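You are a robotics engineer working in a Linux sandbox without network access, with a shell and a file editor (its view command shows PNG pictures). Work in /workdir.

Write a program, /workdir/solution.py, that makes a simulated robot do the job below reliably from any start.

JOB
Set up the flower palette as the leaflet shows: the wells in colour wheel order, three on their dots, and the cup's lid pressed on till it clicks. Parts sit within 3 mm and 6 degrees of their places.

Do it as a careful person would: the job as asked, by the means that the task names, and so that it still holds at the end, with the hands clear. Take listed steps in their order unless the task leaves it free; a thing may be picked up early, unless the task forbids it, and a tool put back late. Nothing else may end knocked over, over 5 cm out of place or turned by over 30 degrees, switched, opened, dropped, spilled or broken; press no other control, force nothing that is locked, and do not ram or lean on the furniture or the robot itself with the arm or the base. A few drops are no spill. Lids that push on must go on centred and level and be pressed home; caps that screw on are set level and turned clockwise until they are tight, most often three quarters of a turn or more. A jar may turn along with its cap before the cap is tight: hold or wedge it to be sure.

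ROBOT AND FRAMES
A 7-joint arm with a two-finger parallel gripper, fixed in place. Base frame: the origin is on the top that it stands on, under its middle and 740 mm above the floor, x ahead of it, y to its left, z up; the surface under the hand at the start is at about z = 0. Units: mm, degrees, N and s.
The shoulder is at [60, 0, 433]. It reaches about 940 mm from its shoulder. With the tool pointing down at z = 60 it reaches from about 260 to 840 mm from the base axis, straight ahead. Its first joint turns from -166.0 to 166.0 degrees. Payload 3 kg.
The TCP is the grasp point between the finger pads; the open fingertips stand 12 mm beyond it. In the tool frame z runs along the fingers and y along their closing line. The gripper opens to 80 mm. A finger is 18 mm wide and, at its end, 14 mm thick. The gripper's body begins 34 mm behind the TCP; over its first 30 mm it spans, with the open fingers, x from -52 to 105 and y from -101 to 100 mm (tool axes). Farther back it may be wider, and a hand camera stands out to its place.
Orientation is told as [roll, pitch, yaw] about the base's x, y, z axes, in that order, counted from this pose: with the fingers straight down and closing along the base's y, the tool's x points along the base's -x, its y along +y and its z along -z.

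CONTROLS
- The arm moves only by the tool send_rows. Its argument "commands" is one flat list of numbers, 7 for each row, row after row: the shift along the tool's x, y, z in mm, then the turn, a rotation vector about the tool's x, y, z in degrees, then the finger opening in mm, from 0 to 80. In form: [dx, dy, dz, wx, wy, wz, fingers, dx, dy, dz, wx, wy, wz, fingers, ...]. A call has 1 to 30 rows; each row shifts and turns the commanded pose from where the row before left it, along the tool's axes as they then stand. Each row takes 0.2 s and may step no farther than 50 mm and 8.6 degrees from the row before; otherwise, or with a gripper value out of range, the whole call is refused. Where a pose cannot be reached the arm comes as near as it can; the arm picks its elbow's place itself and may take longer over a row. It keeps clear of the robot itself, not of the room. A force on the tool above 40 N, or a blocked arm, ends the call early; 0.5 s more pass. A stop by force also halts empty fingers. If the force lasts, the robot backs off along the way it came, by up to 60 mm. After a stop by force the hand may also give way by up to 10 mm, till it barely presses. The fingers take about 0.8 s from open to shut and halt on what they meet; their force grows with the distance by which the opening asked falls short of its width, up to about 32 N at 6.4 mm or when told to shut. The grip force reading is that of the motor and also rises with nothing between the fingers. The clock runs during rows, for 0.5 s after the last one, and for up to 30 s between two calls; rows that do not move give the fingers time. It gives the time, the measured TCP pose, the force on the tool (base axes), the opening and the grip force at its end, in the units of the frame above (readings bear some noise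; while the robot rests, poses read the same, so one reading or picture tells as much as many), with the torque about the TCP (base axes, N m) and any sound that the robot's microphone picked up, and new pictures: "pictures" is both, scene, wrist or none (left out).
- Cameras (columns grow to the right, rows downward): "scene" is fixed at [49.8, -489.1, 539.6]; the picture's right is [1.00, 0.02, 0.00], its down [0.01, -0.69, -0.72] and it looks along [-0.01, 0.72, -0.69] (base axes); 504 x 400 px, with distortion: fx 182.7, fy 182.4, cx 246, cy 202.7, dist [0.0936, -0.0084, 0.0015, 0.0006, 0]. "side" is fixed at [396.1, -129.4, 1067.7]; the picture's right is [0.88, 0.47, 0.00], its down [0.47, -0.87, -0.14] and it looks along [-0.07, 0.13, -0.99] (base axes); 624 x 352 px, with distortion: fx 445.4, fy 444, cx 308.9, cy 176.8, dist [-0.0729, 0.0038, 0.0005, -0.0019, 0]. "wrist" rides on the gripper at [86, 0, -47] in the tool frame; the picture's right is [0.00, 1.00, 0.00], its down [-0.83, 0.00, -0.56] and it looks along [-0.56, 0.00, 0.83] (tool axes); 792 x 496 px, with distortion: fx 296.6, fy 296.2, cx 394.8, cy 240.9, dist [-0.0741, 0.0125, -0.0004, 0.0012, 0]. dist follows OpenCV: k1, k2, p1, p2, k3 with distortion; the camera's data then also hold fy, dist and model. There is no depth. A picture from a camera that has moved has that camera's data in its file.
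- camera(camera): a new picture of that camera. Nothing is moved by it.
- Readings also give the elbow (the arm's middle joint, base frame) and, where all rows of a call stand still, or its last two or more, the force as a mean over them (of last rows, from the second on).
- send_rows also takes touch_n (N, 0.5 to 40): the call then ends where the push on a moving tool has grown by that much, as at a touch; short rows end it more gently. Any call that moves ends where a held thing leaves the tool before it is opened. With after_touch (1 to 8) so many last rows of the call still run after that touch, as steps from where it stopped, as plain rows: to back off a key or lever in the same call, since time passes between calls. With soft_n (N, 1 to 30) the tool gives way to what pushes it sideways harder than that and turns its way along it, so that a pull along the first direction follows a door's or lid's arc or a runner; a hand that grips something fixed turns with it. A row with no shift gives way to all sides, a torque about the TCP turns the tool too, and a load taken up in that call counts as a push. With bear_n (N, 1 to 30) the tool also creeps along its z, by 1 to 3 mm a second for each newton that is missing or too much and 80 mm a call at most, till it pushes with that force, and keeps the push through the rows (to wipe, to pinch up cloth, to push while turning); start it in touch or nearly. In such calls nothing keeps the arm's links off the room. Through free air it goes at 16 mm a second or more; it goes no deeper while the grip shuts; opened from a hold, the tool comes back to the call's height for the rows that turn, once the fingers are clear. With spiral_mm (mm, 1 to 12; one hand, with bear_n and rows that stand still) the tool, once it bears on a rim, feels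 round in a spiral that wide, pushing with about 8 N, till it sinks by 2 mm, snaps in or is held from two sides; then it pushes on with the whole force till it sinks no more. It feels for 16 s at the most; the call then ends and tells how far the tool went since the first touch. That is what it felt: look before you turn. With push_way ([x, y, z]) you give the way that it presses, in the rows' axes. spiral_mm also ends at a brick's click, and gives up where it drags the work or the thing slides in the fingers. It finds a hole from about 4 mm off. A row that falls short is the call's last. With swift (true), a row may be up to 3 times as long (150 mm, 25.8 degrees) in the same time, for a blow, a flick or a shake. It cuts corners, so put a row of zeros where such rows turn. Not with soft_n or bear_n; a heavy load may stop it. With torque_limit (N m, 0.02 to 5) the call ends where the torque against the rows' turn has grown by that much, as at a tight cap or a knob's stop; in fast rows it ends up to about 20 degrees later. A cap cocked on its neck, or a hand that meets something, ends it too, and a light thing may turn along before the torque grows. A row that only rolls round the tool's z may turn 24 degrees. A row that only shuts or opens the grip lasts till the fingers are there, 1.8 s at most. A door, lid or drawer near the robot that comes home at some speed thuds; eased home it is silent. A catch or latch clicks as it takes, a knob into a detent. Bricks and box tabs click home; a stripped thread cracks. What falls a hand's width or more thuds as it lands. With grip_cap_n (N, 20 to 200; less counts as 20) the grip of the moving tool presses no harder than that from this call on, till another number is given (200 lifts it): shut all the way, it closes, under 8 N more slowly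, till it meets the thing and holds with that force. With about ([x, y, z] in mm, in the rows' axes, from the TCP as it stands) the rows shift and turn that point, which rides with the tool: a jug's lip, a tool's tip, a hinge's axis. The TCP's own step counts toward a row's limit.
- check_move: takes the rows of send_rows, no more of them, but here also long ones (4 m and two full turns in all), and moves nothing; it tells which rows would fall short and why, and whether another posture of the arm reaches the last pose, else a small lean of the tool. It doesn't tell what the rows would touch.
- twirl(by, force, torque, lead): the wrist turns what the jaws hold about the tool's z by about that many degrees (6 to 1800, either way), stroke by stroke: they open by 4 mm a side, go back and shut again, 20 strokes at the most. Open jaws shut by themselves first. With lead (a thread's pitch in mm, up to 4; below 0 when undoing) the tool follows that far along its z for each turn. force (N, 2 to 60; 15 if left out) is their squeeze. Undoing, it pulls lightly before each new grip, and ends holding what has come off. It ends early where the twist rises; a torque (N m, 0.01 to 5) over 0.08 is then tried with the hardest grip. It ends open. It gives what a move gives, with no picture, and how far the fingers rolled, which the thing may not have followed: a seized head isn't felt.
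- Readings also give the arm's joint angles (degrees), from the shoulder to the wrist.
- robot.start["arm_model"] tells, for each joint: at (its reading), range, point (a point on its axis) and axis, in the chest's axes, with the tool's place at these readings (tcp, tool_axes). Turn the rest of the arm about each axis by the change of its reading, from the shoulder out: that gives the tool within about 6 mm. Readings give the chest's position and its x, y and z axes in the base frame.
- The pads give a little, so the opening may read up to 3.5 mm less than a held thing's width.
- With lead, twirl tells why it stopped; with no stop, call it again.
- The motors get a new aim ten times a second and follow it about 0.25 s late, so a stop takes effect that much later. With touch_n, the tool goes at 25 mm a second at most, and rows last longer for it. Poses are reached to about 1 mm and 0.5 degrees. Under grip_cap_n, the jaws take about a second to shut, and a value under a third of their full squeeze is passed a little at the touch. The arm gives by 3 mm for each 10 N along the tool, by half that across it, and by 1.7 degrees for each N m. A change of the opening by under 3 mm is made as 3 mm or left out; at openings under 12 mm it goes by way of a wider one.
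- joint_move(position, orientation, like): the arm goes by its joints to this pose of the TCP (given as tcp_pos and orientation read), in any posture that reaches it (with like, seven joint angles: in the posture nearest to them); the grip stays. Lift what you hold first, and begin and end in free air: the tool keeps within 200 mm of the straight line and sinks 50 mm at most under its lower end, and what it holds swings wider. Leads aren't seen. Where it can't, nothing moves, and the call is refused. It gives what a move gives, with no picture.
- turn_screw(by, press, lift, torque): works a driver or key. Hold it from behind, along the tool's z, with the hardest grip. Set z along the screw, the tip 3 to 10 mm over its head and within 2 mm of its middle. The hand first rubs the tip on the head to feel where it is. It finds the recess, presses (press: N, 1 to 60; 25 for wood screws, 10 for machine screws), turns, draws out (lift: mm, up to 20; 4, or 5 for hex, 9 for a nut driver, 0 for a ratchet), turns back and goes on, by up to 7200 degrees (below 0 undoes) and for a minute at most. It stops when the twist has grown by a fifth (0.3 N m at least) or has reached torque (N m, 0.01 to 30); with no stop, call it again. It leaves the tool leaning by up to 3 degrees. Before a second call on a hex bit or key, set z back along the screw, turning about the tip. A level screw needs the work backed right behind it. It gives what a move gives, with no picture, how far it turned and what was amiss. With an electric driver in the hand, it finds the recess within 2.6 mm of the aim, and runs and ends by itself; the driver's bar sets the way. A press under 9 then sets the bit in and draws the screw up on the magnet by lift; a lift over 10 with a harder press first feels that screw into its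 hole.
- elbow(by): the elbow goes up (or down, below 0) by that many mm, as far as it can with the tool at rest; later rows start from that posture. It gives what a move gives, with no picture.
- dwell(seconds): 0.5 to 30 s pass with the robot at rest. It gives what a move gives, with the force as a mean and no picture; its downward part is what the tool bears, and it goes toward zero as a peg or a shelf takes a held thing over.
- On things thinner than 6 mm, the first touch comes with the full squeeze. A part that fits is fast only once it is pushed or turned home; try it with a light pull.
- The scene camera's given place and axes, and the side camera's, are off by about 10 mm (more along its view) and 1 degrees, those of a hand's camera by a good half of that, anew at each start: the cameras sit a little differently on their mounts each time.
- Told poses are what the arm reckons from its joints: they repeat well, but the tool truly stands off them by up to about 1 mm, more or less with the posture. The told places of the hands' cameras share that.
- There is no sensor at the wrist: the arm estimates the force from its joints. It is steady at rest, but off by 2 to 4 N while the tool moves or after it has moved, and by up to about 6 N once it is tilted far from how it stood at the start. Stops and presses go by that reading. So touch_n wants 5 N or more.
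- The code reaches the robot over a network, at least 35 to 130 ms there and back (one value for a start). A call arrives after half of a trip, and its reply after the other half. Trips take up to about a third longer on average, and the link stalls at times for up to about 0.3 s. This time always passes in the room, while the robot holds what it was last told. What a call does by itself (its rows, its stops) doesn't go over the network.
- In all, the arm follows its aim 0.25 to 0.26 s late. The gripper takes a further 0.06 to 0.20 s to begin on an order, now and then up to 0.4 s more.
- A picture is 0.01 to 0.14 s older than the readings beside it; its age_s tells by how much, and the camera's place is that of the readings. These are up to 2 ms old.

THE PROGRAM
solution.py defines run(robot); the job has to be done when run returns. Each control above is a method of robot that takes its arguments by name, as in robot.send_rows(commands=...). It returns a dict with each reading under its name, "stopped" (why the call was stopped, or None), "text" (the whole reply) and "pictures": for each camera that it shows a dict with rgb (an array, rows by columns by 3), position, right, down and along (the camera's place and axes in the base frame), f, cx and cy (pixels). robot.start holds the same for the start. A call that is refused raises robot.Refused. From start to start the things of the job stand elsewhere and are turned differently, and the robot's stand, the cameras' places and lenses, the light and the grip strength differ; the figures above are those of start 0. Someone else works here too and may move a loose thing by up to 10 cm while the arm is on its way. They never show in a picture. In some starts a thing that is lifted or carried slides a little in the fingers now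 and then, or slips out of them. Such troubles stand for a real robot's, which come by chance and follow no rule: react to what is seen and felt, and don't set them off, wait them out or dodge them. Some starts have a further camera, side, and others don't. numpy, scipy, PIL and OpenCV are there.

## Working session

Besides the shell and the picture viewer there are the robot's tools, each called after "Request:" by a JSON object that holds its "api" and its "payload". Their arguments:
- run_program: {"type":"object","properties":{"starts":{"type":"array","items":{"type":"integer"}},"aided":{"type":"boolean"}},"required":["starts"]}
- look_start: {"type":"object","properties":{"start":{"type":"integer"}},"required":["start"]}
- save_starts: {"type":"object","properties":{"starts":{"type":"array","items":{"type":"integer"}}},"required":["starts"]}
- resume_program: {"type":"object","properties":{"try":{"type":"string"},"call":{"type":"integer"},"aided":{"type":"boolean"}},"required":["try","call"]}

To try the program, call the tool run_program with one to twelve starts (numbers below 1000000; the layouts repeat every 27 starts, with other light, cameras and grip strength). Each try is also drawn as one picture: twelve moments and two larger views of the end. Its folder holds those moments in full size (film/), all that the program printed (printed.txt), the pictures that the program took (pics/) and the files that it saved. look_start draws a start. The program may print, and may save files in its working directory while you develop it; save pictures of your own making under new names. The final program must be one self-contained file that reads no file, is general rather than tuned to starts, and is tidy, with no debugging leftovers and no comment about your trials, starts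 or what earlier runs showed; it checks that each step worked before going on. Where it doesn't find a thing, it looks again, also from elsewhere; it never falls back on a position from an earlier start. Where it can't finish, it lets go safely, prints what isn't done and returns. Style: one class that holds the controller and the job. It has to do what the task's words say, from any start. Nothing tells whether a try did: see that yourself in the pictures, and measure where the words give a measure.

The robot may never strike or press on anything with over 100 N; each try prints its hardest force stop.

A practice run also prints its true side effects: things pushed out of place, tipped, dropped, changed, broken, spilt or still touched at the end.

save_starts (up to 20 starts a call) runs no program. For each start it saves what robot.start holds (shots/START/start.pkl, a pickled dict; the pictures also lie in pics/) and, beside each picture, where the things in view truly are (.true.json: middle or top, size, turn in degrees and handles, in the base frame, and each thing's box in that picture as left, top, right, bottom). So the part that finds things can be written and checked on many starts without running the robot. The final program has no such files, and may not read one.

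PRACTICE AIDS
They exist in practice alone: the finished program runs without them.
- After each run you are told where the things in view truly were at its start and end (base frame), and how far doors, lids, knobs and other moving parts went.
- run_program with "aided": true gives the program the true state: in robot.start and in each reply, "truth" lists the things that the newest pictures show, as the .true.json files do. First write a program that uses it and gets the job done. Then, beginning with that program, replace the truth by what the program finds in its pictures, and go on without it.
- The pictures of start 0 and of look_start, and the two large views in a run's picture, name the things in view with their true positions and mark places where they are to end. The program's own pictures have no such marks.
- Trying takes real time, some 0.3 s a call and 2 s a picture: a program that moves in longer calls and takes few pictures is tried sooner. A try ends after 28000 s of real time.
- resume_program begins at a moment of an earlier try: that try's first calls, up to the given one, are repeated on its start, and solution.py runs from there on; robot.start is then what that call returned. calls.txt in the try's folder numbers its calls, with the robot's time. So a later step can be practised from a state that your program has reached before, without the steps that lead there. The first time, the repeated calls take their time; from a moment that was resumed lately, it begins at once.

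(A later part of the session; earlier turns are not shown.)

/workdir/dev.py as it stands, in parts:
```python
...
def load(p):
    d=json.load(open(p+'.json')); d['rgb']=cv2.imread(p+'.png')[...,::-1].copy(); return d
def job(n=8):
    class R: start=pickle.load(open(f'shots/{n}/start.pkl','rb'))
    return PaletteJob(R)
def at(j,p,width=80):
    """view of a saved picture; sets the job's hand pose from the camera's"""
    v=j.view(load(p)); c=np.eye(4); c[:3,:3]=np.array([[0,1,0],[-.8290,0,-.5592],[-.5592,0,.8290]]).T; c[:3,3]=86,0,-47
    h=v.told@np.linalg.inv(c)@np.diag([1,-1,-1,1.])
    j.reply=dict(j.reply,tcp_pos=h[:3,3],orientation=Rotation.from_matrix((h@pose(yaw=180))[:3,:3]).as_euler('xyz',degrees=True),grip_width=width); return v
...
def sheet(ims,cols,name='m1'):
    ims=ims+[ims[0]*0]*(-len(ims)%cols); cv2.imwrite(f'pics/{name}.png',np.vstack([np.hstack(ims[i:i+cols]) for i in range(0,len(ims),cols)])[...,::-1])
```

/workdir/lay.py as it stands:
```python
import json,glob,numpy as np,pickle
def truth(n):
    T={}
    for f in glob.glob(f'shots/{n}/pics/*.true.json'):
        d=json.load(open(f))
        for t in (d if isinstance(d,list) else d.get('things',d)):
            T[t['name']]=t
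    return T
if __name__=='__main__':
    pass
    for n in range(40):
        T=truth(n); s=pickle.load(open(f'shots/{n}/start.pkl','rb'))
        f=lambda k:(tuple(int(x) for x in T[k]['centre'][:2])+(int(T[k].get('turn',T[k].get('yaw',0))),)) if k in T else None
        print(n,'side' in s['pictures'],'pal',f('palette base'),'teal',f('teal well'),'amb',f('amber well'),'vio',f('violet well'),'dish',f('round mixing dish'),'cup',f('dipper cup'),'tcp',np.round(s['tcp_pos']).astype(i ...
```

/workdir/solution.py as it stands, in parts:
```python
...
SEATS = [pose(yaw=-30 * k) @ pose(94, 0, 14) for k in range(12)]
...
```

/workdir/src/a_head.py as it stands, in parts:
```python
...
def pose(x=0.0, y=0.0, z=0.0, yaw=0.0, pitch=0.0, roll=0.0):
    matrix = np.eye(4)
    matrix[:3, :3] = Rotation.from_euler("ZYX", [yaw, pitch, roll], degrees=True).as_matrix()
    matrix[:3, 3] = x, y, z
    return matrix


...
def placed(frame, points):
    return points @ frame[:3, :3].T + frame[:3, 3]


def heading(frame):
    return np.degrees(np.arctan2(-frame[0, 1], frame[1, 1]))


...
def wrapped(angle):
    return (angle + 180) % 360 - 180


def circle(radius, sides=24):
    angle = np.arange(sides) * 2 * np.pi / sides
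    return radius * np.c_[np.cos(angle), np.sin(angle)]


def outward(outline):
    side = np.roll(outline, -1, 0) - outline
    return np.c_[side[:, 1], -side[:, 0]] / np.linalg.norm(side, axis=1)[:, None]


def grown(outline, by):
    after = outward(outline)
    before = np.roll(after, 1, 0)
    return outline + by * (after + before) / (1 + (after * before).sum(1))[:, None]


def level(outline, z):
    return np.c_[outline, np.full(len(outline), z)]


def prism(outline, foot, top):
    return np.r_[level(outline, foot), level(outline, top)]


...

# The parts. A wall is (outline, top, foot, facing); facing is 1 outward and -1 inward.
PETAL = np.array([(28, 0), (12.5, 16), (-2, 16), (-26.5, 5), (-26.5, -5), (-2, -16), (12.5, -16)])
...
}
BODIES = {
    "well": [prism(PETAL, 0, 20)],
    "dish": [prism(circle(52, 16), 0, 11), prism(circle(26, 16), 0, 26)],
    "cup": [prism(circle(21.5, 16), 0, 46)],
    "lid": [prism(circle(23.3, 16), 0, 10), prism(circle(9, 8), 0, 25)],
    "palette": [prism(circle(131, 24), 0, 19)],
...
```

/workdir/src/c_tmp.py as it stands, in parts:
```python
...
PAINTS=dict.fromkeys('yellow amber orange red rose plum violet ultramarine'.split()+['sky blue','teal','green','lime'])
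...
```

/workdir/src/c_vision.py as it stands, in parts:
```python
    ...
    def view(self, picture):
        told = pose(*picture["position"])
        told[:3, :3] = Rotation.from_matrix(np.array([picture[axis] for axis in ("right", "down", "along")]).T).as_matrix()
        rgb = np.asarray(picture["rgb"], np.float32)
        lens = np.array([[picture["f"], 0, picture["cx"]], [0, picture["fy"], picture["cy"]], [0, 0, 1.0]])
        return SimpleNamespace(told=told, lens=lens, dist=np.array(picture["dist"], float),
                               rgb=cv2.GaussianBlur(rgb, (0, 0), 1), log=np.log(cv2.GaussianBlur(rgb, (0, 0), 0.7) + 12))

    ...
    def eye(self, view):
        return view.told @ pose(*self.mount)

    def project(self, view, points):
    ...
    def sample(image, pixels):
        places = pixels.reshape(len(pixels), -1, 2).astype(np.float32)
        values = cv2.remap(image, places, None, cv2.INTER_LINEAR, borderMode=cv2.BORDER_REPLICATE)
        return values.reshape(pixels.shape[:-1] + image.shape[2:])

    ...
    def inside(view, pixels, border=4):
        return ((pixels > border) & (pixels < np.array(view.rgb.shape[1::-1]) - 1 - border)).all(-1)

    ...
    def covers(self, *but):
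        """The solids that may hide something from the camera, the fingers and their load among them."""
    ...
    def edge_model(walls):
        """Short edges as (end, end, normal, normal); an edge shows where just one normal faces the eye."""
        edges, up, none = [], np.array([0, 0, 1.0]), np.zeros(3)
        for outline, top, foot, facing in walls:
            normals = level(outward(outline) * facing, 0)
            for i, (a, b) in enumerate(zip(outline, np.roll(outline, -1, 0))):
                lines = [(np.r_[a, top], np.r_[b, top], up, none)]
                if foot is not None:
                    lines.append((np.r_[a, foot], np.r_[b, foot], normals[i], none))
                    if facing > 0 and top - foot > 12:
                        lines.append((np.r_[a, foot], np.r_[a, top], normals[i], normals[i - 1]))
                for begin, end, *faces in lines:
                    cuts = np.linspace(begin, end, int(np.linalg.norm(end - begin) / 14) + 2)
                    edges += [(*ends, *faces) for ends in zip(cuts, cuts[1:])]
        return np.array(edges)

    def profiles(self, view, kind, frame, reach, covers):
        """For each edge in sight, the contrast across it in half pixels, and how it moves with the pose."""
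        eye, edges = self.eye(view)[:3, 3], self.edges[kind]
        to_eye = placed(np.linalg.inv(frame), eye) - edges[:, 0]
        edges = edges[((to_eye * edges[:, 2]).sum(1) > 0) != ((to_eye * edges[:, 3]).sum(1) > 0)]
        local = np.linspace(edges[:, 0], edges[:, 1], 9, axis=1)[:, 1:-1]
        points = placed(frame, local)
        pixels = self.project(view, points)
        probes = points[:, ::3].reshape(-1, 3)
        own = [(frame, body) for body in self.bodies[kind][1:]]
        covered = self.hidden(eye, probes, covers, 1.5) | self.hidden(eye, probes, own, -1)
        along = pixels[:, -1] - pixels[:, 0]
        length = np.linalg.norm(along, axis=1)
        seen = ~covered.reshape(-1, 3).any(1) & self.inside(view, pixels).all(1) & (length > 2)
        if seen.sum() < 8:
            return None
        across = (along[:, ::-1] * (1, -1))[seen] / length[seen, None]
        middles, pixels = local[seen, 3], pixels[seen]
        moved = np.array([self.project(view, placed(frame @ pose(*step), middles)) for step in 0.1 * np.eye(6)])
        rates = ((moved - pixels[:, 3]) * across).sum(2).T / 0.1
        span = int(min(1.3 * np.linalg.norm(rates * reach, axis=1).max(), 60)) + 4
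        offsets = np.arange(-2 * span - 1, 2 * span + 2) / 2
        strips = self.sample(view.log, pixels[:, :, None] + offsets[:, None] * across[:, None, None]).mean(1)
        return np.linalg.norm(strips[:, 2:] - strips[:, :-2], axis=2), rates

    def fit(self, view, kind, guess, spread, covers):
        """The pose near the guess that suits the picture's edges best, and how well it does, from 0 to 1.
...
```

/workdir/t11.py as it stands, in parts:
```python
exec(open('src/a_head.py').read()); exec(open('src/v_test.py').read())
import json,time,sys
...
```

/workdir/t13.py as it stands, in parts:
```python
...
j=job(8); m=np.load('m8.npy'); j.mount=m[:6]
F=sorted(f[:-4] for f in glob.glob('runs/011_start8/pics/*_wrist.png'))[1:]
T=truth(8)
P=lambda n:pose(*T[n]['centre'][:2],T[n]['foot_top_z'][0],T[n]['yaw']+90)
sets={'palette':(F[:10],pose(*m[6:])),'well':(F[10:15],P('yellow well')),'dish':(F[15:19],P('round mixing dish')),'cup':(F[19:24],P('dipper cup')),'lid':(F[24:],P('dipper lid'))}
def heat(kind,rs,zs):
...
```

View /workdir/pics/m1.png

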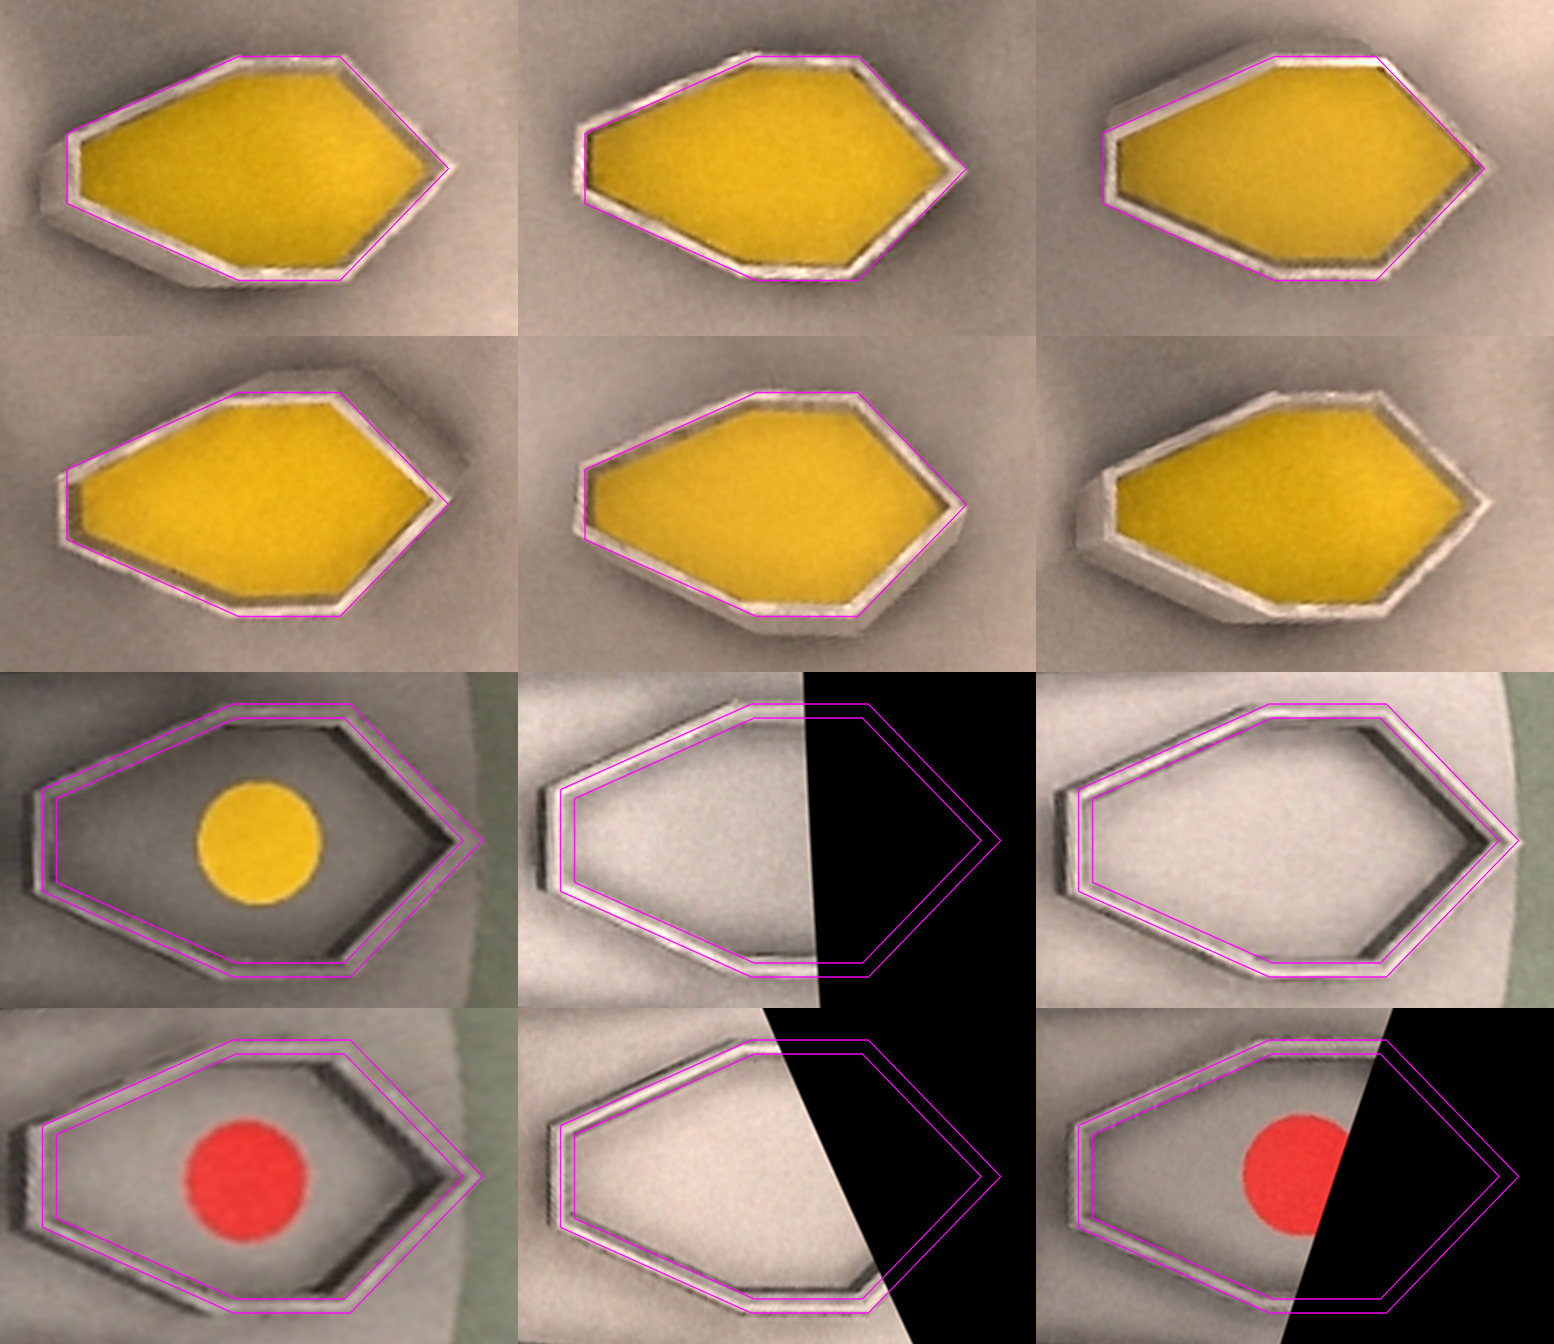

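```bash
cd /workdir; cat > t15.py <<'E'
exec(open('dev.py').read())
from lay import truth
from scipy.optimize import minimize
j=job(8); m=np.load('m8.npy'); j.mount=m[:6]
F=sorted(f[:-4] for f in glob.glob('runs/011_start8/pics/*_wrist.png'))[1:]
T=truth(8); P=lambda n:pose(*T[n]['centre'][:2],T[n]['foot_top_z'][0],T[n]['yaw']+90)
def petal(tip,x1,x2,back,w,wb): return np.array([(tip,0),(x1,w),(x2,w),(back,wb),(back,-wb),(x2,-w),(x1,-w)])
def samples(ol,n=8):
    a=ol; b=np.roll(ol,-1,0); t=(np.arange(n)+1)/(n+1)
    return (a[:,None]+(b-a)[:,None]*t[:,None]).reshape(-1,2),np.repeat(outward(ol),n,0),np.repeat(np.linalg.norm(b-a,axis=1),n)
def score(v,Tt,ol,z,facing,sign,foot,cov=None):
    p,n,w=samples(ol); n=n*facing; W=placed(Tt,level(p,z)); px=j.project(v,W)
    d=j.project(v,placed(Tt,level(p+.1*n[:,::-1]*(1,-1),z)))-px; a=d[:,::-1]*(1,-1); a/=np.linalg.norm(a,axis=1)[:,None]
    a*=np.sign(((j.project(v,placed(Tt,level(p-.1*n,z)))-px)*a).sum(1))[:,None]
    from scipy.ndimage import map_coordinates as mc
    S=lambda q:np.stack([mc(v.spl[c],q[:,::-1].T,order=3,prefilter=False,mode='nearest') for c in range(3)],-1)
    D=S(px+.5*a)-S(px-.5*a); c=np.linalg.norm(D,axis=1) if sign==0 else sign*D.sum(1)/1.73
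    e=placed(np.linalg.inv(Tt),j.eye(v)[:3,3])[:2]
    if foot: w=w*np.clip(((e-p)*n).sum(1)/20,0,1)
    w=w*j.inside(v,px)
    return (w*c/(np.abs(c)+.3)).sum()
from scipy.ndimage import spline_filter
def prep(f):
    v=at(j,f); v.spl=[spline_filter(v.log[...,c]) for c in range(3)]; return v
V=[prep(f) for f in F[10:15]]; G=P('yellow well')
def cost(x):
    ol=petal(x[0],x[1],x[2],-x[0],x[3],x[4]); inn=grown(ol,-x[5]); s=0
    for i,v in enumerate(V):
        Tt=G@pose(x[8+3*i],x[9+3*i],x[7],x[10+3*i])
        s+=score(v,Tt,ol,20,1,1,0)+score(v,Tt,inn,20,-1,1,0)+score(v,Tt,inn,x[6],-1,0,1)
    return -s
best=None
for pz in (14,16,17.5):
    r=minimize(cost,np.r_[27.8,12.5,-2.5,16,5,1.8,pz,0,np.zeros(15)],method='BFGS',options=dict(eps=.05,maxiter=60)); print(round(r.fun,1),np.round(r.x[:8],2),np.round(r.x[8:].reshape(-1,3),1).tolist())
V=[prep(f) for f in F[7:10]+F[:3]]; G=pose(*m[6:])
def cost(x):
    inn=petal(*x[:6]); ol=grown(inn,x[6]); s=0
    for i,v in enumerate(V):
        Tp=G@pose(x[13+3*i],x[14+3*i],x[8],x[15+3*i]/2)
        for S in SEATS[::2]:
            Tt=Tp@S; s+=score(v,Tt,ol,x[7],1,1,0)+score(v,Tt,inn,x[7],-1,1,0)+score(v,Tt,inn,0,-1,-1,1)+score(v,Tt,ol,0,1,-1,1)
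        s+=score(v,Tp,circle(x[9],48),x[11],1,1,0)+score(v,Tp,circle(x[10],48),x[11],-1,1,0)+score(v,Tp,circle(x[9],48),14,1,-1,1)+score(v,Tp,circle(x[10],48),14,-1,-1,1)+score(v,Tp,circle(x[12],96),14,1,0,0)
    return -s
r=minimize(cost,np.r_[29.5,13,-2.5,-29,17.3,6,2.2,5,0,56,53,19,131,np.zeros(18)],method='BFGS',options=dict(eps=.05,maxiter=30)); print(round(r.fun,1),np.round(r.x[:13],2),np.round(r.x[13:].reshape(-1,3),1).tolist())
E
time python3 t15.py
```

```text
-4996040.1 [ 112998.98   54709.22    9760.59   59565.85    9888.33    4354.97
   -4951.78 -504352.58] [[226437.1, 89040.4, -312.4], [-21876.4, 24825.7, 161.7], [64351.0, -128885.1, 61.9], [-211670.6, -158757.4, 161.3], [-82573.4, 146240.5, 2.6]]
-347769273.4 [  7554740.3    3146816.48   -394158.01   4079985.28   1197602.36
    509920.51    455753.94 -34471142.32] [[15862223.2, 6060877.4, -59051.4], [-1285033.6, 1728464.3, -526421.0], [5430143.7, -8626793.5, 33843.4], [-13881055.9, -10870555.9, -249907.4], [-4548277.9, 9915143.4, 266101.2]]
-96528280.7 [  3209879.33   1423886.     -114036.08   1633709.93    285970.7
    199174.94   -286906.5  -13698274.27] [[6178949.4, 2462009.4, 3594.2], [-612064.3, 615285.6, 4673.5], [1929076.2, -3438134.2, -3867.2], [-5705169.1, -4307892.7, 2295.9], [-2079526.9, 3932800.5, -300.7]]
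-75076.2 [ 29.57  12.39  -4.08 -29.31  17.06   5.85   2.55   5.16  -0.86  55.74
  53.21  19.24 130.82] [[0.2, -0.2, -0.1], [0.0, 0.3, -0.0], [0.5, -0.6, -0.1], [-0.0, -0.0, -0.2], [-0.3, 0.1, -0.1], [-0.6, -0.1, -0.1]]
real	3m5.937s
user	3m5.639s
sys	0m0.215s
```

```bash
cd /workdir; sed -i 's/np.repeat(np.linalg.norm(b-a,axis=1),n)/np.repeat([22,15,27,10,27,15,22.],n)/; /^V=\[prep(f) for f in F\[7:10\]/,$d' t15.py; sed -i "s/r=minimize(cost,np.r_\[27.8,12.5,-2.5,16,5,1.8,pz,0,np.zeros(15)\],method='BFGS',options=dict(eps=.05,maxiter=60))/x0=np.r_[27.8,12,-3.5,16,5,1.8,pz,0,np.zeros(15)]; r=minimize(cost,x0,method='L-BFGS-B',bounds=list(zip(x0-2.5,x0+2.5)),options=dict(eps=.02,maxiter=60))/" t15.py; time python3 t15.py
```

```text
-7219.9 [28.06 12.15 -4.08 16.    5.    1.57 16.5  -0.4 ] [[-0.7, 0.7, 0.3], [-0.5, 0.9, 0.4], [-0.8, 0.9, 0.4], [-0.8, 1.3, 0.3], [-0.3, 1.3, 0.8]]
-7221.5 [28.04 12.2  -3.98 16.    5.02  1.57 16.62 -0.38] [[-0.7, 0.7, 0.4], [-0.5, 0.9, 0.4], [-0.9, 0.9, 0.4], [-0.9, 1.3, 0.2], [-0.4, 1.3, 0.7]]
-7595.5 [27.99 12.14 -3.99 16.    5.02  1.58 20.   -0.27] [[-0.7, 0.7, 0.4], [-0.4, 0.8, 0.5], [-0.9, 0.9, 0.4], [-0.8, 1.3, 0.1], [-0.4, 1.3, 0.7]]
real	0m34.153s
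user	0m40.898s
sys	0m0.140s
```

```bash
cd /workdir; python3 - <<'E'
import re
s=open('src/a_head.py').read()
a=s.index('# The parts. A wall'); b=s.index('BODIES = {')
s=s[:a]+'''# The parts. A wall is (outline, top, foot, facing, shading). It faces outward (1) or inward (-1);
# shading says whether the level face is sure to be the brighter one at its top and at its foot.
PETAL = np.array([(28, 0), (12, 16), (-4, 16), (-28, 5), (-28, -5), (-4, -16), (12, -16)])
SEATS = [pose(yaw=-30 * k) @ pose(94, 0, 14) for k in range(12)]
DOTS = {"yellow": 0, "red": 3, "ultramarine": 7}
DOT_PLACES = np.array([placed(SEATS[k], np.array([3.5, 0, 0.2])) for k in DOTS.values()])
WALLS = {
    "well": [(PETAL, 20, 0, 1, (1, 0)), (grown(PETAL, -1.6), 20, 16.5, -1, (1, 0))],
    "dish": [(circle(52.1, 32), 13, 0, 1, (1, 0)), (circle(48.9, 32), 13, None, -1, (1, 0)),
             (circle(26.3), 26, None, 1, (1, 0)), (circle(22.9), 26, None, -1, (1, 0))],
    "cup": [(circle(21.9), 46, 0, 1, (0, 0)), (circle(18.8), 46, None, -1, (1, 0))],
    "lid": [(circle(23.5), 10.5, 7, 1, (0, 0)), (circle(9, 12), 24, None, 1, (0, 0))],
    "palette": [(circle(131, 96), 14, None, 1, (0, 0)),
                (circle(55.8, 32), 19, 14, 1, (1, 1)), (circle(53.3, 32), 19, 14, -1, (1, 1))]
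    + [(placed(seat, level(grown(PETAL, by), 0))[:, :2], 19, 14, facing, (1, 1))
       for seat in SEATS for by, facing in ((1.15, -1), (3.65, 1))],
}
'''+s[b:]
s=s.replace('"dish": [prism(circle(52, 16), 0, 11)','"dish": [prism(circle(52, 16), 0, 13)').replace('prism(circle(21.5, 16), 0, 46)','prism(circle(22, 16), 0, 46)').replace('prism(circle(23.3, 16), 0, 10)','prism(circle(23.5, 16), 0, 10.5)')
open('src/a_head.py','w').write(s)
s=open('src/c_vision.py').read()
a=s.index('        """Short edges as'); b=s.index('                for begin, end, *faces')
s=s[:a]+'''        """Short edges as (end, end, normal, normal, way to the brighter side).

        An edge shows where just one of its normals faces the eye.
        """
        edges, up, none = [], np.array([0, 0, 1.0]), np.zeros(3)
        for outline, top, foot, facing, shading in walls:
            normals = level(outward(outline) * facing, 0)
            for i, (a, b) in enumerate(zip(outline, np.roll(outline, -1, 0))):
                lines = [(np.r_[a, top], np.r_[b, top], up, none, -normals[i] * shading[0])]
                if foot is not None:
                    lines.append((np.r_[a, foot], np.r_[b, foot], normals[i], none, normals[i] * shading[1]))
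                    if facing > 0 and top - foot > 15:
                        lines.append((np.r_[a, foot], np.r_[a, top], normals[i], normals[i - 1], none))
'''+s[b:]
s=s.replace('''        return np.linalg.norm(strips[:, 2:] - strips[:, :-2], axis=2), rates
''','''        change = strips[:, 2:] - strips[:, :-2]
        brighter = self.project(view, placed(frame, middles + edges[seen, 4])) - pixels[:, 3]
        wrong_way = change.sum(2) * np.round((brighter * across).sum(1), 3)[:, None] < 0
        return np.linalg.norm(change, axis=2) * ~wrong_way, rates
''')
open('src/c_vision.py','w').write(s)
E
cat > t16.py <<'E'
exec(open('dev.py').read())
from lay import truth
j=job(8); m=np.load('m8.npy'); j.mount=m[:6]
F=sorted(f[:-4] for f in glob.glob('runs/011_start8/pics/*_wrist.png'))[1:]
T=truth(8)
P=lambda n:pose(*T[n]['centre'][:2],T[n]['foot_top_z'][0],T[n]['yaw']+90)
sets={'palette':(F[:10],pose(*m[6:])),'well':(F[10:15],P('yellow well')),'dish':(F[15:19],P('round mixing dish')),'cup':(F[19:24],P('dipper cup')),'lid':(F[24:],P('dipper lid'))}
rng=np.random.default_rng(1)
for kind,(fs,G) in sets.items():
    out=[]
    for f in fs:
        v=at(j,f); cov=j.covers(); ry=kind in('well','palette'); t=time.time()
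        Tt,q=j.fit(v,kind,G@pose(*rng.uniform(-5,5,2),0,rng.uniform(-4,4)*ry),np.array([4,4,1.5,3*ry,.1,.1]),cov); t=time.time()-t
        _,q0=j.fit(v,kind,G@pose(22,14,0,9),np.array([4,4,1.5,3*ry,.1,.1]),cov)
        d=np.linalg.inv(G)@Tt; out.append('%.1f %.1f %.1f %.1f q%.2f/%.2f'%(*d[:3,3],heading(d),q,q0))
    print(kind,round(t,2),' | '.join(out))
E
python3 t16.py
python3 - <<'E'
import sys; sys.path.insert(0,'/workdir')
from lay import *
import os; os.chdir('/workdir')
for n in range(27):
    T={}
    for k in (n+27,n):
        if k<40: T.update(truth(k))
    s=pickle.load(open(f'shots/{n}/start.pkl','rb'))
    pol=lambda p:'%3d@%4d'%(np.hypot(p[0]-60,p[1]),np.degrees(np.arctan2(p[1],p[0]-60)))
    f=lambda k:pol(T[k]['centre']) if k in T else '   -    '
    miss=[k for k in 'yellow,amber,orange,red,rose,plum,violet,ultramarine,sky blue,teal,green,lime'.split(',') if k+' well' not in T]
    print(n,'tcp',pol(s['tcp_pos']),int(s['tcp_pos'][2]),int(s['orientation'][2]),'pal',f('palette base'),int(T['palette base']['yaw']+90),'leaf',f('palette leaflet'),'yel',f('yellow well'),'plum',f('plum well'),'grn',f('green well'),'dish',f('round mixing dish'),'vio',f('violet well'),miss or '')
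E
```

```text
palette 0.13 -0.0 0.0 -0.9 -0.1 q0.65/0.14 | -0.2 0.1 -0.7 -0.1 q0.65/0.15 | -0.2 -0.0 -1.0 -0.0 q0.69/0.15 | -0.5 -0.0 -0.8 -0.0 q0.65/0.16 | -0.0 -0.4 -1.0 -0.1 q0.65/0.16 | -0.2 -0.2 -0.8 -0.0 q0.64/0.13 | 0.0 0.3 -1.1 -0.0 q0.64/0.14 | 0.2 -0.2 -0.3 -0.1 q0.61/0.12 | 0.0 0.3 -0.7 -0.1 q0.63/0.13 | 0.3 -0.3 -0.8 -0.0 q0.63/0.14
well 0.01 -0.6 0.8 -0.5 0.4 q0.73/0.14 | -0.4 0.8 0.7 0.6 q0.82/0.15 | -0.9 1.0 -0.0 0.5 q0.77/0.12 | -0.7 1.4 -0.0 0.5 q0.77/0.16 | -0.4 1.3 -0.5 0.7 q0.79/0.17
dish 0.02 -1.3 -0.6 0.2 -0.0 q0.71/0.12 | -1.2 -1.1 0.3 -0.0 q0.78/0.15 | -1.8 -1.6 0.2 0.0 q0.74/0.11 | -1.9 -1.0 0.3 0.0 q0.77/0.13
cup 0.01 -1.2 0.1 0.9 -0.0 q0.74/0.17 | -2.0 -0.1 1.6 -0.0 q0.80/0.16 | -1.3 -0.7 1.4 0.0 q0.75/0.16 | -2.3 -0.8 1.0 0.0 q0.70/0.28 | -2.0 -0.2 1.6 -0.0 q0.78/0.17
lid 0.01 -0.6 -0.1 0.1 0.0 q0.70/0.16 | -1.0 -0.8 -0.0 0.0 q0.83/0.18 | -0.7 -0.8 0.0 -0.0 q0.80/0.22 | -1.3 -1.6 0.2 0.0 q0.68/0.16 | -1.5 -0.6 -0.0 -0.0 q0.77/0.18
0 tcp 406@  44 249 0 pal 297@  -9 -46 leaf    -     yel 540@  15 plum 647@  11 grn 466@  37 dish 300@ -63 vio 277@ -99 
1 tcp 426@  95 239 0 pal 388@  55 0 leaf    -     yel 658@  68 plum 760@  64 grn 565@  83 dish 294@  12 vio 165@ -21 
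2 tcp 466@ -53 335 0 pal 275@ -28 -45 leaf    -     yel 445@   9 plum 555@   6 grn 418@  33 dish 310@ -76 vio 303@-110 
3 tcp 500@  -5 252 0 pal 296@  -8 -45 leaf    -     yel 529@  15 plum 636@  12 grn 417@  23 dish 314@ -59 vio 258@ -94 
4 tcp 448@  54 246 0 pal 250@  28 0 leaf    -     yel 470@  59 plum 579@  55 grn 381@  82 dish 286@ -30 vio 273@ -67 
5 tcp 475@  50 338 0 pal 305@  -7 -46 leaf    -     yel 529@  15 plum 636@  12 grn 424@  21 dish 311@ -58 vio 245@ -94 
6 tcp 426@   8 294 0 pal 328@  -2 -44 leaf    -     yel 573@  18 plum 680@  14 grn 470@  23 dish 287@ -49 vio 222@ -88 
7 tcp 414@  72 323 0 pal 271@  25 4 leaf    -     yel 470@  59 plum 579@  55 grn 354@  82 dish 323@ -30 vio 269@ -64 
8 tcp 410@  63 348 0 pal 236@   6 -3 leaf    -     yel 393@  52 plum 504@  49 grn 240@  81 dish 381@ -44 vio 374@ -72 
9 tcp 364@ -11 341 0 pal 295@ -21 -46 leaf    -     yel 491@  13 plum 598@   9 grn 386@  22 dish 336@ -70 vio 292@-102 
10 tcp 479@  19 303 0 pal 280@  34 -1 leaf    -     yel 514@  62 plum 617@  58 grn 467@  71 dish 274@ -15 vio 236@ -56 
11 tcp 505@ -23 245 0 pal 268@ -27 -40 leaf    -     yel 445@   9 plum 555@   6 grn 406@  18 dish 339@ -80 vio 321@-112 
12 tcp 403@  49 330 0 pal 306@ -11 -43 leaf    -     yel 529@  15 plum 636@  12 grn 384@  34 dish 291@ -63 vio 285@-100 
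13 tcp 502@  29 323 0 pal 344@  -1 -43 leaf    -     yel 573@  18 plum 680@  14 grn 470@  23 dish 298@ -50 vio 193@ -87 
14 tcp 479@  50 327 0 pal 269@  26 -5 leaf    -     yel 470@  59 plum 579@  55 grn 393@  66 dish 286@ -29 vio 334@ -62 
15 tcp 464@ -27 290 0 pal 258@ -26 -44 leaf    -     yel 445@   9 plum 555@   6 grn 411@  19 dish 332@ -79 vio 344@-110 
16 tcp 431@ -28 332 0 pal 312@ -12 -47 leaf    -     yel 529@  15 plum 636@  12 grn 404@  35 dish 285@ -60 vio 264@ -98 
17 tcp 501@ -54 332 0 pal 253@ -29 -44 leaf    -     yel 445@   9 plum 555@   6 grn 296@  32 dish 331@ -78 vio 376@-107 
18 tcp 434@  -3 313 0 pal 260@  27 4 leaf    -     yel 470@  59 plum 579@  55 grn 365@  65 dish 274@ -29 vio 308@ -65 
19 tcp 504@  25 293 0 pal 251@ -50 -43 leaf    -     yel 368@   0 plum 481@   0 grn 255@   2 dish 371@ -91 vio 426@-116 
20 tcp 431@  28 326 0 pal 329@  -1 -45 leaf    -     yel 580@  17 plum 687@  14 grn 549@  36 dish 302@ -46 vio 215@ -82 
21 tcp 546@  82 298 0 pal 394@  54 -5 leaf    -     yel 650@  68 plum 753@  64 grn 576@  86 dish 257@  13 vio 142@ -30 
22 tcp 409@   3 345 0 pal 273@ -16 -46 leaf    -     yel 486@  12 plum 595@   9 grn 332@  34 dish 312@ -72 vio 314@-105 
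23 tcp 505@  27 256 0 pal 249@   5 2 leaf    -     yel 388@  51 plum 499@  49 grn 338@  82 dish 311@ -42 vio 348@ -73 
24 tcp 425@  -7 258 0 pal 266@ -27 -43 leaf    -     yel 448@   9 plum 558@   6 grn 391@  35 dish 324@ -72 vio 321@-105 
25 tcp 428@  16 282 0 pal 393@  53 0 leaf    -     yel 662@  67 plum 765@  63 grn 640@  85 dish 293@  15 vio 150@ -15 
26 tcp 505@  27 303 0 pal 249@ -26 -45 leaf    -     yel 445@   9 plum 555@   6 grn 335@  14 dish 314@ -79 vio 339@-111 
```

```bash
cd /workdir
tail -c 3800 runs/006_start8/printed.txt; echo; tail -22 runs/006_start8/calls.txt | cut -c1-220
```

```text
.6, 76.3] [0.0, -0.1, 0.2] F [-2.8, 1.5, 30.5] w 17.0 21.0 q [38, 29, -12, 156, 128, 7, -102] ['mean force: [-2.82, 1.58, 30.62]']
RAW [0, 0, -3, 0, 0, 0, 0] t 92.1 [295.5, 24.6, 76.3] [0.0, -0.1, 0.2] F [-2.2, 0.7, 20.4] w 17.0 21.1 q [38, 29, -12, 156, 128, 7, -102] 
RAW [0, 0, 0, 0, 0, 0, 40] t 93.7 [295.4, 24.6, 76.4] [0.1, 0.0, 0.2] F [-0.3, -1.5, 0.4] w 39.8 0.1 q [38, 29, -12, 156, 128, 7, -101] ['mean force: [-0.3, -1.37, 0.8]']
GO [295.  25. 130.] t 94.6 [295.2, 25.2, 124.3] [0.1, -0.1, -0.3] F [-1.4, -0.2, -0.3] w 39.8 0.0 q [25, 16, 1, 164, 108, 0, -81] 
GO [347.8 106.4 130. ] t 96.9 [346.8, 106.1, 129.8] [0.1, 0.1, 57.2] F [-1.6, -1.6, -0.3] w 47.8 0.1 q [38, 14, -4, 165, 52, 1, -75] 
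GO [347.8 106.4  45. ] t 98.0 [348.3, 107.1, 44.5] [0.2, 0.1, 57.0] F [-0.8, -1.2, -0.8] w 47.8 0.0 q [1, 40, 28, 155, 57, -21, -89] 
GO [347.8 106.4  27. ] t 99.6 [347.4, 105.5, 31.3] [-0.2, -0.1, 57.1] F [-0.5, -1.5, -0.8] w 47.8 0.1 q [-1, 44, 28, 154, 54, -24, -88] ["stopped in row 1: the force on the tool changed by as much as was asked; the commanded pose now lies on the row's line, as far along as the tool got"]
RAW [0, 0, 0, 0, 0, 0, 30] t 100.9 [347.3, 105.5, 31.3] [-0.2, -0.1, 57.1] F [-0.5, -1.4, -1.5] w 29.9 0.0 q [-1, 44, 28, 154, 54, -24, -88] ['mean force: [-0.49, -1.42, -1.29]']
GO [352.8 106.4  27. ] t 101.7 [352.8, 104.7, 31.6] [0.0, 0.0, 56.7] F [-4.4, -5.1, 7.1] w 29.4 0.0 q [0, 44, 27, 153, 55, -22, -89] 
GO [357.8 106.4  27. ] t 102.8 [355.9, 103.6, 31.4] [0.0, 0.3, 56.9] F [-0.4, -1.3, -0.5] w 29.9 0.0 q [2, 43, 26, 153, 56, -21, -89] ['stops so far: 1, the hardest at 47 N', 'stopped in row 1: the force on the tool passed its limit at 47 N (the readings are from after the stop); the commanded pose is now the measured one']
GO [362.8 106.4  27. ] t 103.8 [360.1, 102.1, 31.6] [0.1, 0.3, 56.9] F [-1.0, -2.5, 2.2] w 29.9 0.0 q [2, 43, 25, 152, 56, -20, -89] ['stops so far: 2, the hardest at 72 N', 'stopped in row 1: the force on the tool passed its limit at 72 N (the readings are from after the stop); the commanded pose is now the measured one']
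GO [367.8 106.4  27. ] t 104.9 [367.0, 106.3, 31.4] [0.1, 0.2, 56.9] F [-1.4, -1.4, 4.7] w 29.8 0.1 q [5, 42, 23, 151, 57, -18, -90] ['stops so far: 3, the hardest at 72 N', 'stopped in row 1: the force on the tool passed its limit at 71 N (the readings are from after the stop); the commanded pose is now the measured one']
RAW [0, 0, 0, 0, 0, 0, 48] t 106.4 [366.9, 106.1, 31.4] [0.1, 0.3, 56.8] F [0.3, -1.4, -0.7] w 48.0 0.0 q [5, 42, 23, 151, 57, -18, -90] ['mean force: [-0.2, -1.14, -0.26]', 'stops so far: 3, the hardest at 72 N']
GO [367.8 106.4 120. ] t 107.7 [365.3, 105.3, 120.3] [-0.4, 0.0, 56.8] F [-1.1, -0.6, -0.1] w 47.8 0.1 q [37, 18, -5, 162, 55, 1, -79] ['stops so far: 3, the hardest at 72 N']
[('palette base', [295.0, 25.0, 10.0], -93.0, 0, [0.0, 19.0]), ('yellow well', [390.0, 19.0, 24.0], -94.0, 0, [14.0, 34.0]), ('amber well', [191.0, -286.0, 14.0], -104.0, 0, [4.0, 24.0]), ('orange well', [214.0, 254.0, 14.0], 175.0, 0, [4.0, 24.0]), ('red well', [383.0, 235.0, 14.0], -93.0, 0, [4.0, 24.0]), ('rose well', [302.0, 386.0, 14.0], -81.0, 0, [4.0, 24.0]), ('plum well', [388.0, 383.0, 14.0], -94.0, 0, [4.0, 24.0]), ('violet well', [173.0, -357.0, 14.0], -94.0, 0, [4.0, 24.0]), ('ultramarine well', [216.0, 389.0, 14.0], -95.0, 0, [4.0, 24.0]), ('sky blue well', [297.0, 238.0, 14.0], -83.0, 0, [4.0, 24.0]), ('teal well', [210.0, -214.0, 14.0], -108.0, 0, [4.0, 24.0]), ('green well', [94.0, 238.0, 10.0], 27.0, 0, [0.0, 20.0]), ('lime well', [386.0, 309.0, 14.0], -97.0, 0, [4.0, 24.0]), ('round mixing dish', [301.0, -268.0, 17.0], 75.0, 0, [4.0, 30.0]), ('dipper cup', [296.0, 24.0, 37.0], 77.0, 0, [14.0, 60.0]), ('dipper lid', [296.0, 24.0, 66.0], 76.0, 0, [53.0, 78.0])]

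57 82.1 s send_rows
58 83.2 s send_rows
59 84.4 s send_rows
60 85.5 s send_rows
61 86.7 s send_rows
62 87.9 s send_rows
63 89.0 s send_rows
64 90.2 s send_rows
65 91.3 s send_rows
66 92.1 s send_rows
67 93.7 s send_rows
68 94.6 s send_rows
69 96.9 s send_rows
70 98.0 s send_rows
71 99.6 s send_rows
72 100.9 s send_rows
73 101.7 s send_rows
74 102.8 s send_rows
75 103.8 s send_rows
76 104.9 s send_rows
77 106.4 s send_rows
78 107.7 s send_rows
```

```bash
cd /workdir; cat > t17.py <<'E'
exec(open('dev.py').read())
from lay import truth
import collections
R=collections.defaultdict(list)
def meas(j,v,T):
    paint=np.median(j.sample(v.rgb,j.project(v,placed(T,level(circle(6,8),16.5)))),0); h=j.hsv(paint)
    mid=grown(PETAL,-.8); pts=np.linspace(mid,np.roll(mid,-1,0),5).reshape(-1,2)
    rim=np.percentile(j.sample(v.rgb,j.project(v,placed(T,level(pts,20))))/j.white,80,axis=0)
    return h[0],h[1],h[2]/rim[1],(paint/j.white).mean()/rim.mean()
def do(j,v,T,tag):
    for n in PAINTS:
        if n+' well' not in T: continue
        t=T[n+' well']; G=pose(*t['centre'][:2],t['foot_top_z'][0],t['yaw']+90)
        d=np.linalg.norm(j.eye(v)[:3,3]-G[:3,3])
        if d>520: continue
        Tt,q=j.fit(v,'well',G,np.array([7,7,1,2,.1,.1]),j.covers())
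        if q>.45 and j.inside(v,j.project(v,Tt[:3,3]),15): R[n].append((d,q,*meas(j,v,Tt)))
for n in range(40):
    j=job(n); T=truth(n); st=j.robot.start; v=j.view(st['pictures']['wrist']); t=T['palette base']; P=pose(*t['centre'][:2],0,t['yaw']+90)
    px=j.project(v,placed(P,level(circle(35),14)))
    if j.inside(v,px).mean()<.7: continue
    c=np.median(j.sample(v.rgb,px[j.inside(v,px)]),0); j.white=c/c.mean(); do(j,v,T,n)
j=job(8); m=np.load('m8.npy'); j.mount=m[:6]; T=truth(8)
F=sorted(f[:-4] for f in glob.glob('runs/011_start8/pics/*_wrist.png'))[1:]
v=at(j,F[0]); c=np.median(j.sample(v.rgb,j.project(v,placed(pose(*m[6:]),level(circle(35),14)))),0); j.white=c/c.mean(); print(j.white)
for f in F: do(j,at(j,f),T,8)
for n,r in R.items():
    r=np.array(r); r[:,2]=wrapped(r[:,2]-PAINTS[n][0])+PAINTS[n][0]
    print(n,len(r),' '.join('%s %.2f/%.2f/%.2f'%(k,*np.percentile(r[:,i],[0,50,100])) for i,k in enumerate(['d','q','hue','S','V','M'])))
for n in('rose','plum'): print(n,[(int(r[0]),int(r[2]),round(float(r[4]),2)) for r in sorted(R[n])])
E
python3 t17.py
```

```text
[1.0837718  0.9914769  0.92475146]
yellow 21 d 159.64/400.91/474.54 q 0.47/0.60/0.82 hue 46.98/48.10/49.56 S 0.76/0.83/0.91 V 1.02/1.22/1.34 M 0.66/0.84/0.91
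orange 17 d 182.39/379.46/481.97 q 0.51/0.63/0.73 hue 9.33/15.76/17.42 S 0.56/0.81/0.91 V 0.93/1.23/1.54 M 0.53/0.68/0.80
red 24 d 176.32/373.65/502.89 q 0.47/0.59/0.71 hue -0.51/0.30/9.54 S 0.09/0.76/0.81 V 0.28/1.08/1.30 M 0.25/0.51/0.60
rose 19 d 160.25/428.03/485.08 q 0.48/0.60/0.75 hue 335.03/337.19/338.57 S 0.56/0.59/0.60 V 0.98/1.29/1.41 M 0.65/0.81/0.89
sky blue 25 d 159.26/361.22/515.44 q 0.48/0.61/0.80 hue 205.92/207.66/209.16 S 0.55/0.62/0.68 V 0.86/1.12/1.26 M 0.61/0.79/0.86
green 12 d 274.97/371.33/449.83 q 0.54/0.60/0.66 hue 119.72/121.94/127.11 S 0.14/0.50/0.65 V 0.39/0.57/0.76 M 0.23/0.40/0.70
plum 14 d 188.29/428.46/502.61 q 0.46/0.59/0.72 hue 324.68/327.28/347.92 S 0.17/0.68/0.72 V 0.38/0.72/0.85 M 0.34/0.47/0.52
lime 17 d 178.04/421.11/500.97 q 0.49/0.62/0.76 hue 74.14/75.13/76.96 S 0.66/0.79/0.84 V 0.80/0.93/1.02 M 0.53/0.69/0.73
ultramarine 9 d 209.28/397.20/498.34 q 0.50/0.57/0.78 hue 235.71/236.88/244.32 S 0.28/0.63/0.70 V 0.53/0.75/0.80 M 0.41/0.42/0.44
amber 14 d 190.46/259.79/449.54 q 0.49/0.68/0.80 hue 31.85/34.25/36.07 S 0.62/0.79/0.89 V 0.96/1.10/1.30 M 0.63/0.68/0.86
teal 13 d 190.06/272.32/392.64 q 0.54/0.68/0.75 hue 177.24/178.15/179.92 S 0.33/0.50/0.72 V 0.57/0.63/0.72 M 0.43/0.51/0.62
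violet 9 d 193.40/223.73/497.42 q 0.67/0.74/0.81 hue 261.92/262.93/263.62 S 0.49/0.58/0.61 V 0.83/0.87/1.05 M 0.56/0.59/0.70
rose [(160, 338, 1.1), (163, 337, 1.02), (179, 337, 0.98), (190, 337, 1.06), (193, 337, 1.03), (318, 336, 1.33), (336, 337, 1.26), (386, 337, 1.31), (418, 338, 1.24), (428, 336, 1.34), (442, 336, 1.41), (448, 335, 1.34), (458, 338, 1.14), (459, 335, 1.41), (463, 338, 1.18), (472, 337, 1.33), (475, 338, 1.29), (480, 337, 1.38), (485, 335, 1.41)]
plum [(188, 328, 0.57), (207, 327, 0.56), (208, 347, 0.38), (224, 329, 0.55), (345, 326, 0.73), (355, 325, 0.69), (401, 327, 0.74), (455, 328, 0.76), (475, 326, 0.79), (475, 327, 0.64), (478, 324, 0.85), (482, 327, 0.7), (485, 326, 0.81), (502, 327, 0.8)]
```

```bash
cd /workdir; grep -n "snap" -B14 -A2 runs/006_start8/printed.txt | cut -c1-250 | sed 's/ q \[[^]]*\]//'
```

```text
41-RAW [0, 0, 0, 0, 0, 0, 30] t 55.7 [262.1, -373.1, 44.3] [-0.2, 0.0, 0.1] F [-0.7, 0.0, 0.0] w 43.5 21.0 ['mean force: [-0.48, -0.03, 0.08]']
42-GO [ 263. -372.  110.] t 56.6 [262.4, -371.8, 109.8] [0.3, 0.2, 0.0] F [-0.1, -0.9, -1.0] w 43.5 20.7 
43-GO [295.  25. 110.] t 59.6 [295.7, 25.4, 108.7] [-0.2, 0.0, 0.0] F [-1.4, -2.1, 0.6] w 43.5 21.1 
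44-GO [295.  25.  88.] t 60.4 [295.4, 24.7, 88.2] [-0.3, -0.1, 0.0] F [-0.6, -1.6, -1.2] w 43.5 21.1 
45-GO [295.  25.  50.] t 62.7 [294.9, 24.9, 53.4] [0.2, -0.2, 0.0] F [0.0, -1.0, -0.9] w 43.4 20.7 ["stopped in row 1: the force on the tool changed by as much as was asked; the commanded pose now lies on the row's l
46-RAW [0, 0, 0, 0, 0, 0, 64] t 63.7 [294.8, 24.9, 53.3] [0.2, -0.2, 0.0] F [0.1, -1.1, -0.5] w 64.3 0.0 ['mean force: [-0.01, -1.1, -0.48]']
47-GO [295.  25. 110.] t 64.6 [295.3, 24.4, 110.5] [0.3, 0.2, 0.0] F [-0.3, -1.0, -0.6] w 64.3 0.0 
48-GO [ 344. -393.  110.] t 68.9 [343.8, -391.0, 111.7] [-0.1, 0.0, -0.1] F [-1.2, -1.7, 0.4] w 40.3 0.0 
49-GO [ 344. -393.   50.] t 70.6 [344.2, -394.1, 50.2] [-0.1, 0.0, -0.1] F [-0.6, -1.5, -0.9] w 40.3 0.1 
50-GO [ 344. -393.   27.] t 72.1 [344.3, -392.8, 27.2] [-0.1, 0.0, -0.1] F [-0.9, -1.1, 1.8] w 40.3 0.3 
51-RAW [0, 0, 0, 0, 0, 0, 0] t 73.3 [344.3, -392.8, 27.2] [-0.1, 0.0, 0.2] F [-0.7, -0.5, 0.3] w 15.7 20.9 ['mean force: [-0.7, -0.54, 0.58]']
52-GO [ 344. -393.  110.] t 74.5 [343.3, -392.6, 109.9] [-0.1, 0.0, 0.2] F [-0.6, -0.8, -1.5] w 15.7 20.7 
53-GO [295.  25. 110.] t 77.3 [296.4, 25.3, 111.1] [-0.1, 0.0, -0.2] F [-0.3, -1.9, 0.1] w 15.7 20.7 
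54-GO [295.  25.  93.] t 78.2 [295.5, 24.8, 92.6] [0.0, -0.1, -0.2] F [-1.6, -2.1, -1.0] w 16.5 21.0 
55:GO [295.  25.  70.] t 79.7 [295.3, 24.5, 77.2] [0.1, 0.0, 0.2] F [-1.1, -0.5, -0.3] w 17.0 21.4 ['heard: snap', "stopped in row 1: the force on the tool changed by as much as was asked; the commanded pose now lie
56-RAW [0, 0, 1, 0, 0, 0, 0] t 80.9 [295.4, 24.7, 76.7] [0.1, 0.0, 0.2] F [-1.4, -0.3, 1.2] w 17.0 21.3 ['mean force: [-1.29, -0.24, 1.56]']
57-RAW [0, 0, 1, 0, 0, 0, 0] t 82.1 [295.4, 24.7, 76.7] [0.0, -0.1, 0.2] F [-1.4, -0.2, 3.9] w 17.0 20.7 ['mean force: [-1.45, -0.12, 4.11]']
```

```bash
cd /workdir; cat > t18.py <<'E'
exec(open('dev.py').read())
from lay import truth
j=job(8); m=np.load('m8.npy'); j.mount=m[:6]
F=sorted(f[:-4] for f in glob.glob('runs/011_start8/pics/*_wrist.png'))[1:]
ims=[]
def ortho(j,v,T,raw):
    X,Y=np.meshgrid(np.arange(-320,320,1.),np.arange(300,-40,-1.)); W=placed(T,np.stack([Y,-X,X*0],-1))
    im=cv2.remap(raw,j.project(v,W).astype(np.float32),None,cv2.INTER_CUBIC).astype(float); return np.clip(im*240/np.percentile(im,99.5),0,255).astype(np.uint8)
for f in F[:2]+F[3:7]:
    v=at(j,f); ims.append(ortho(j,v,pose(*m[6:]),load(f)['rgb']))
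for n in (3,9,15,19,22,24):
    j=job(n); t=truth(n)['palette base']; p=j.robot.start['pictures']['side' if 'side' in j.robot.start['pictures'] else 'scene']; ims.append(ortho(j,j.view(p),pose(*t['centre'][:2],0,t['yaw']+90),np.array(p['rgb'])))
sheet([cv2.resize(i,None,fx=.8,fy=.8,interpolation=cv2.INTER_AREA) for i in ims],3)
E
python3 t18.py
```

```text
(no output)
```

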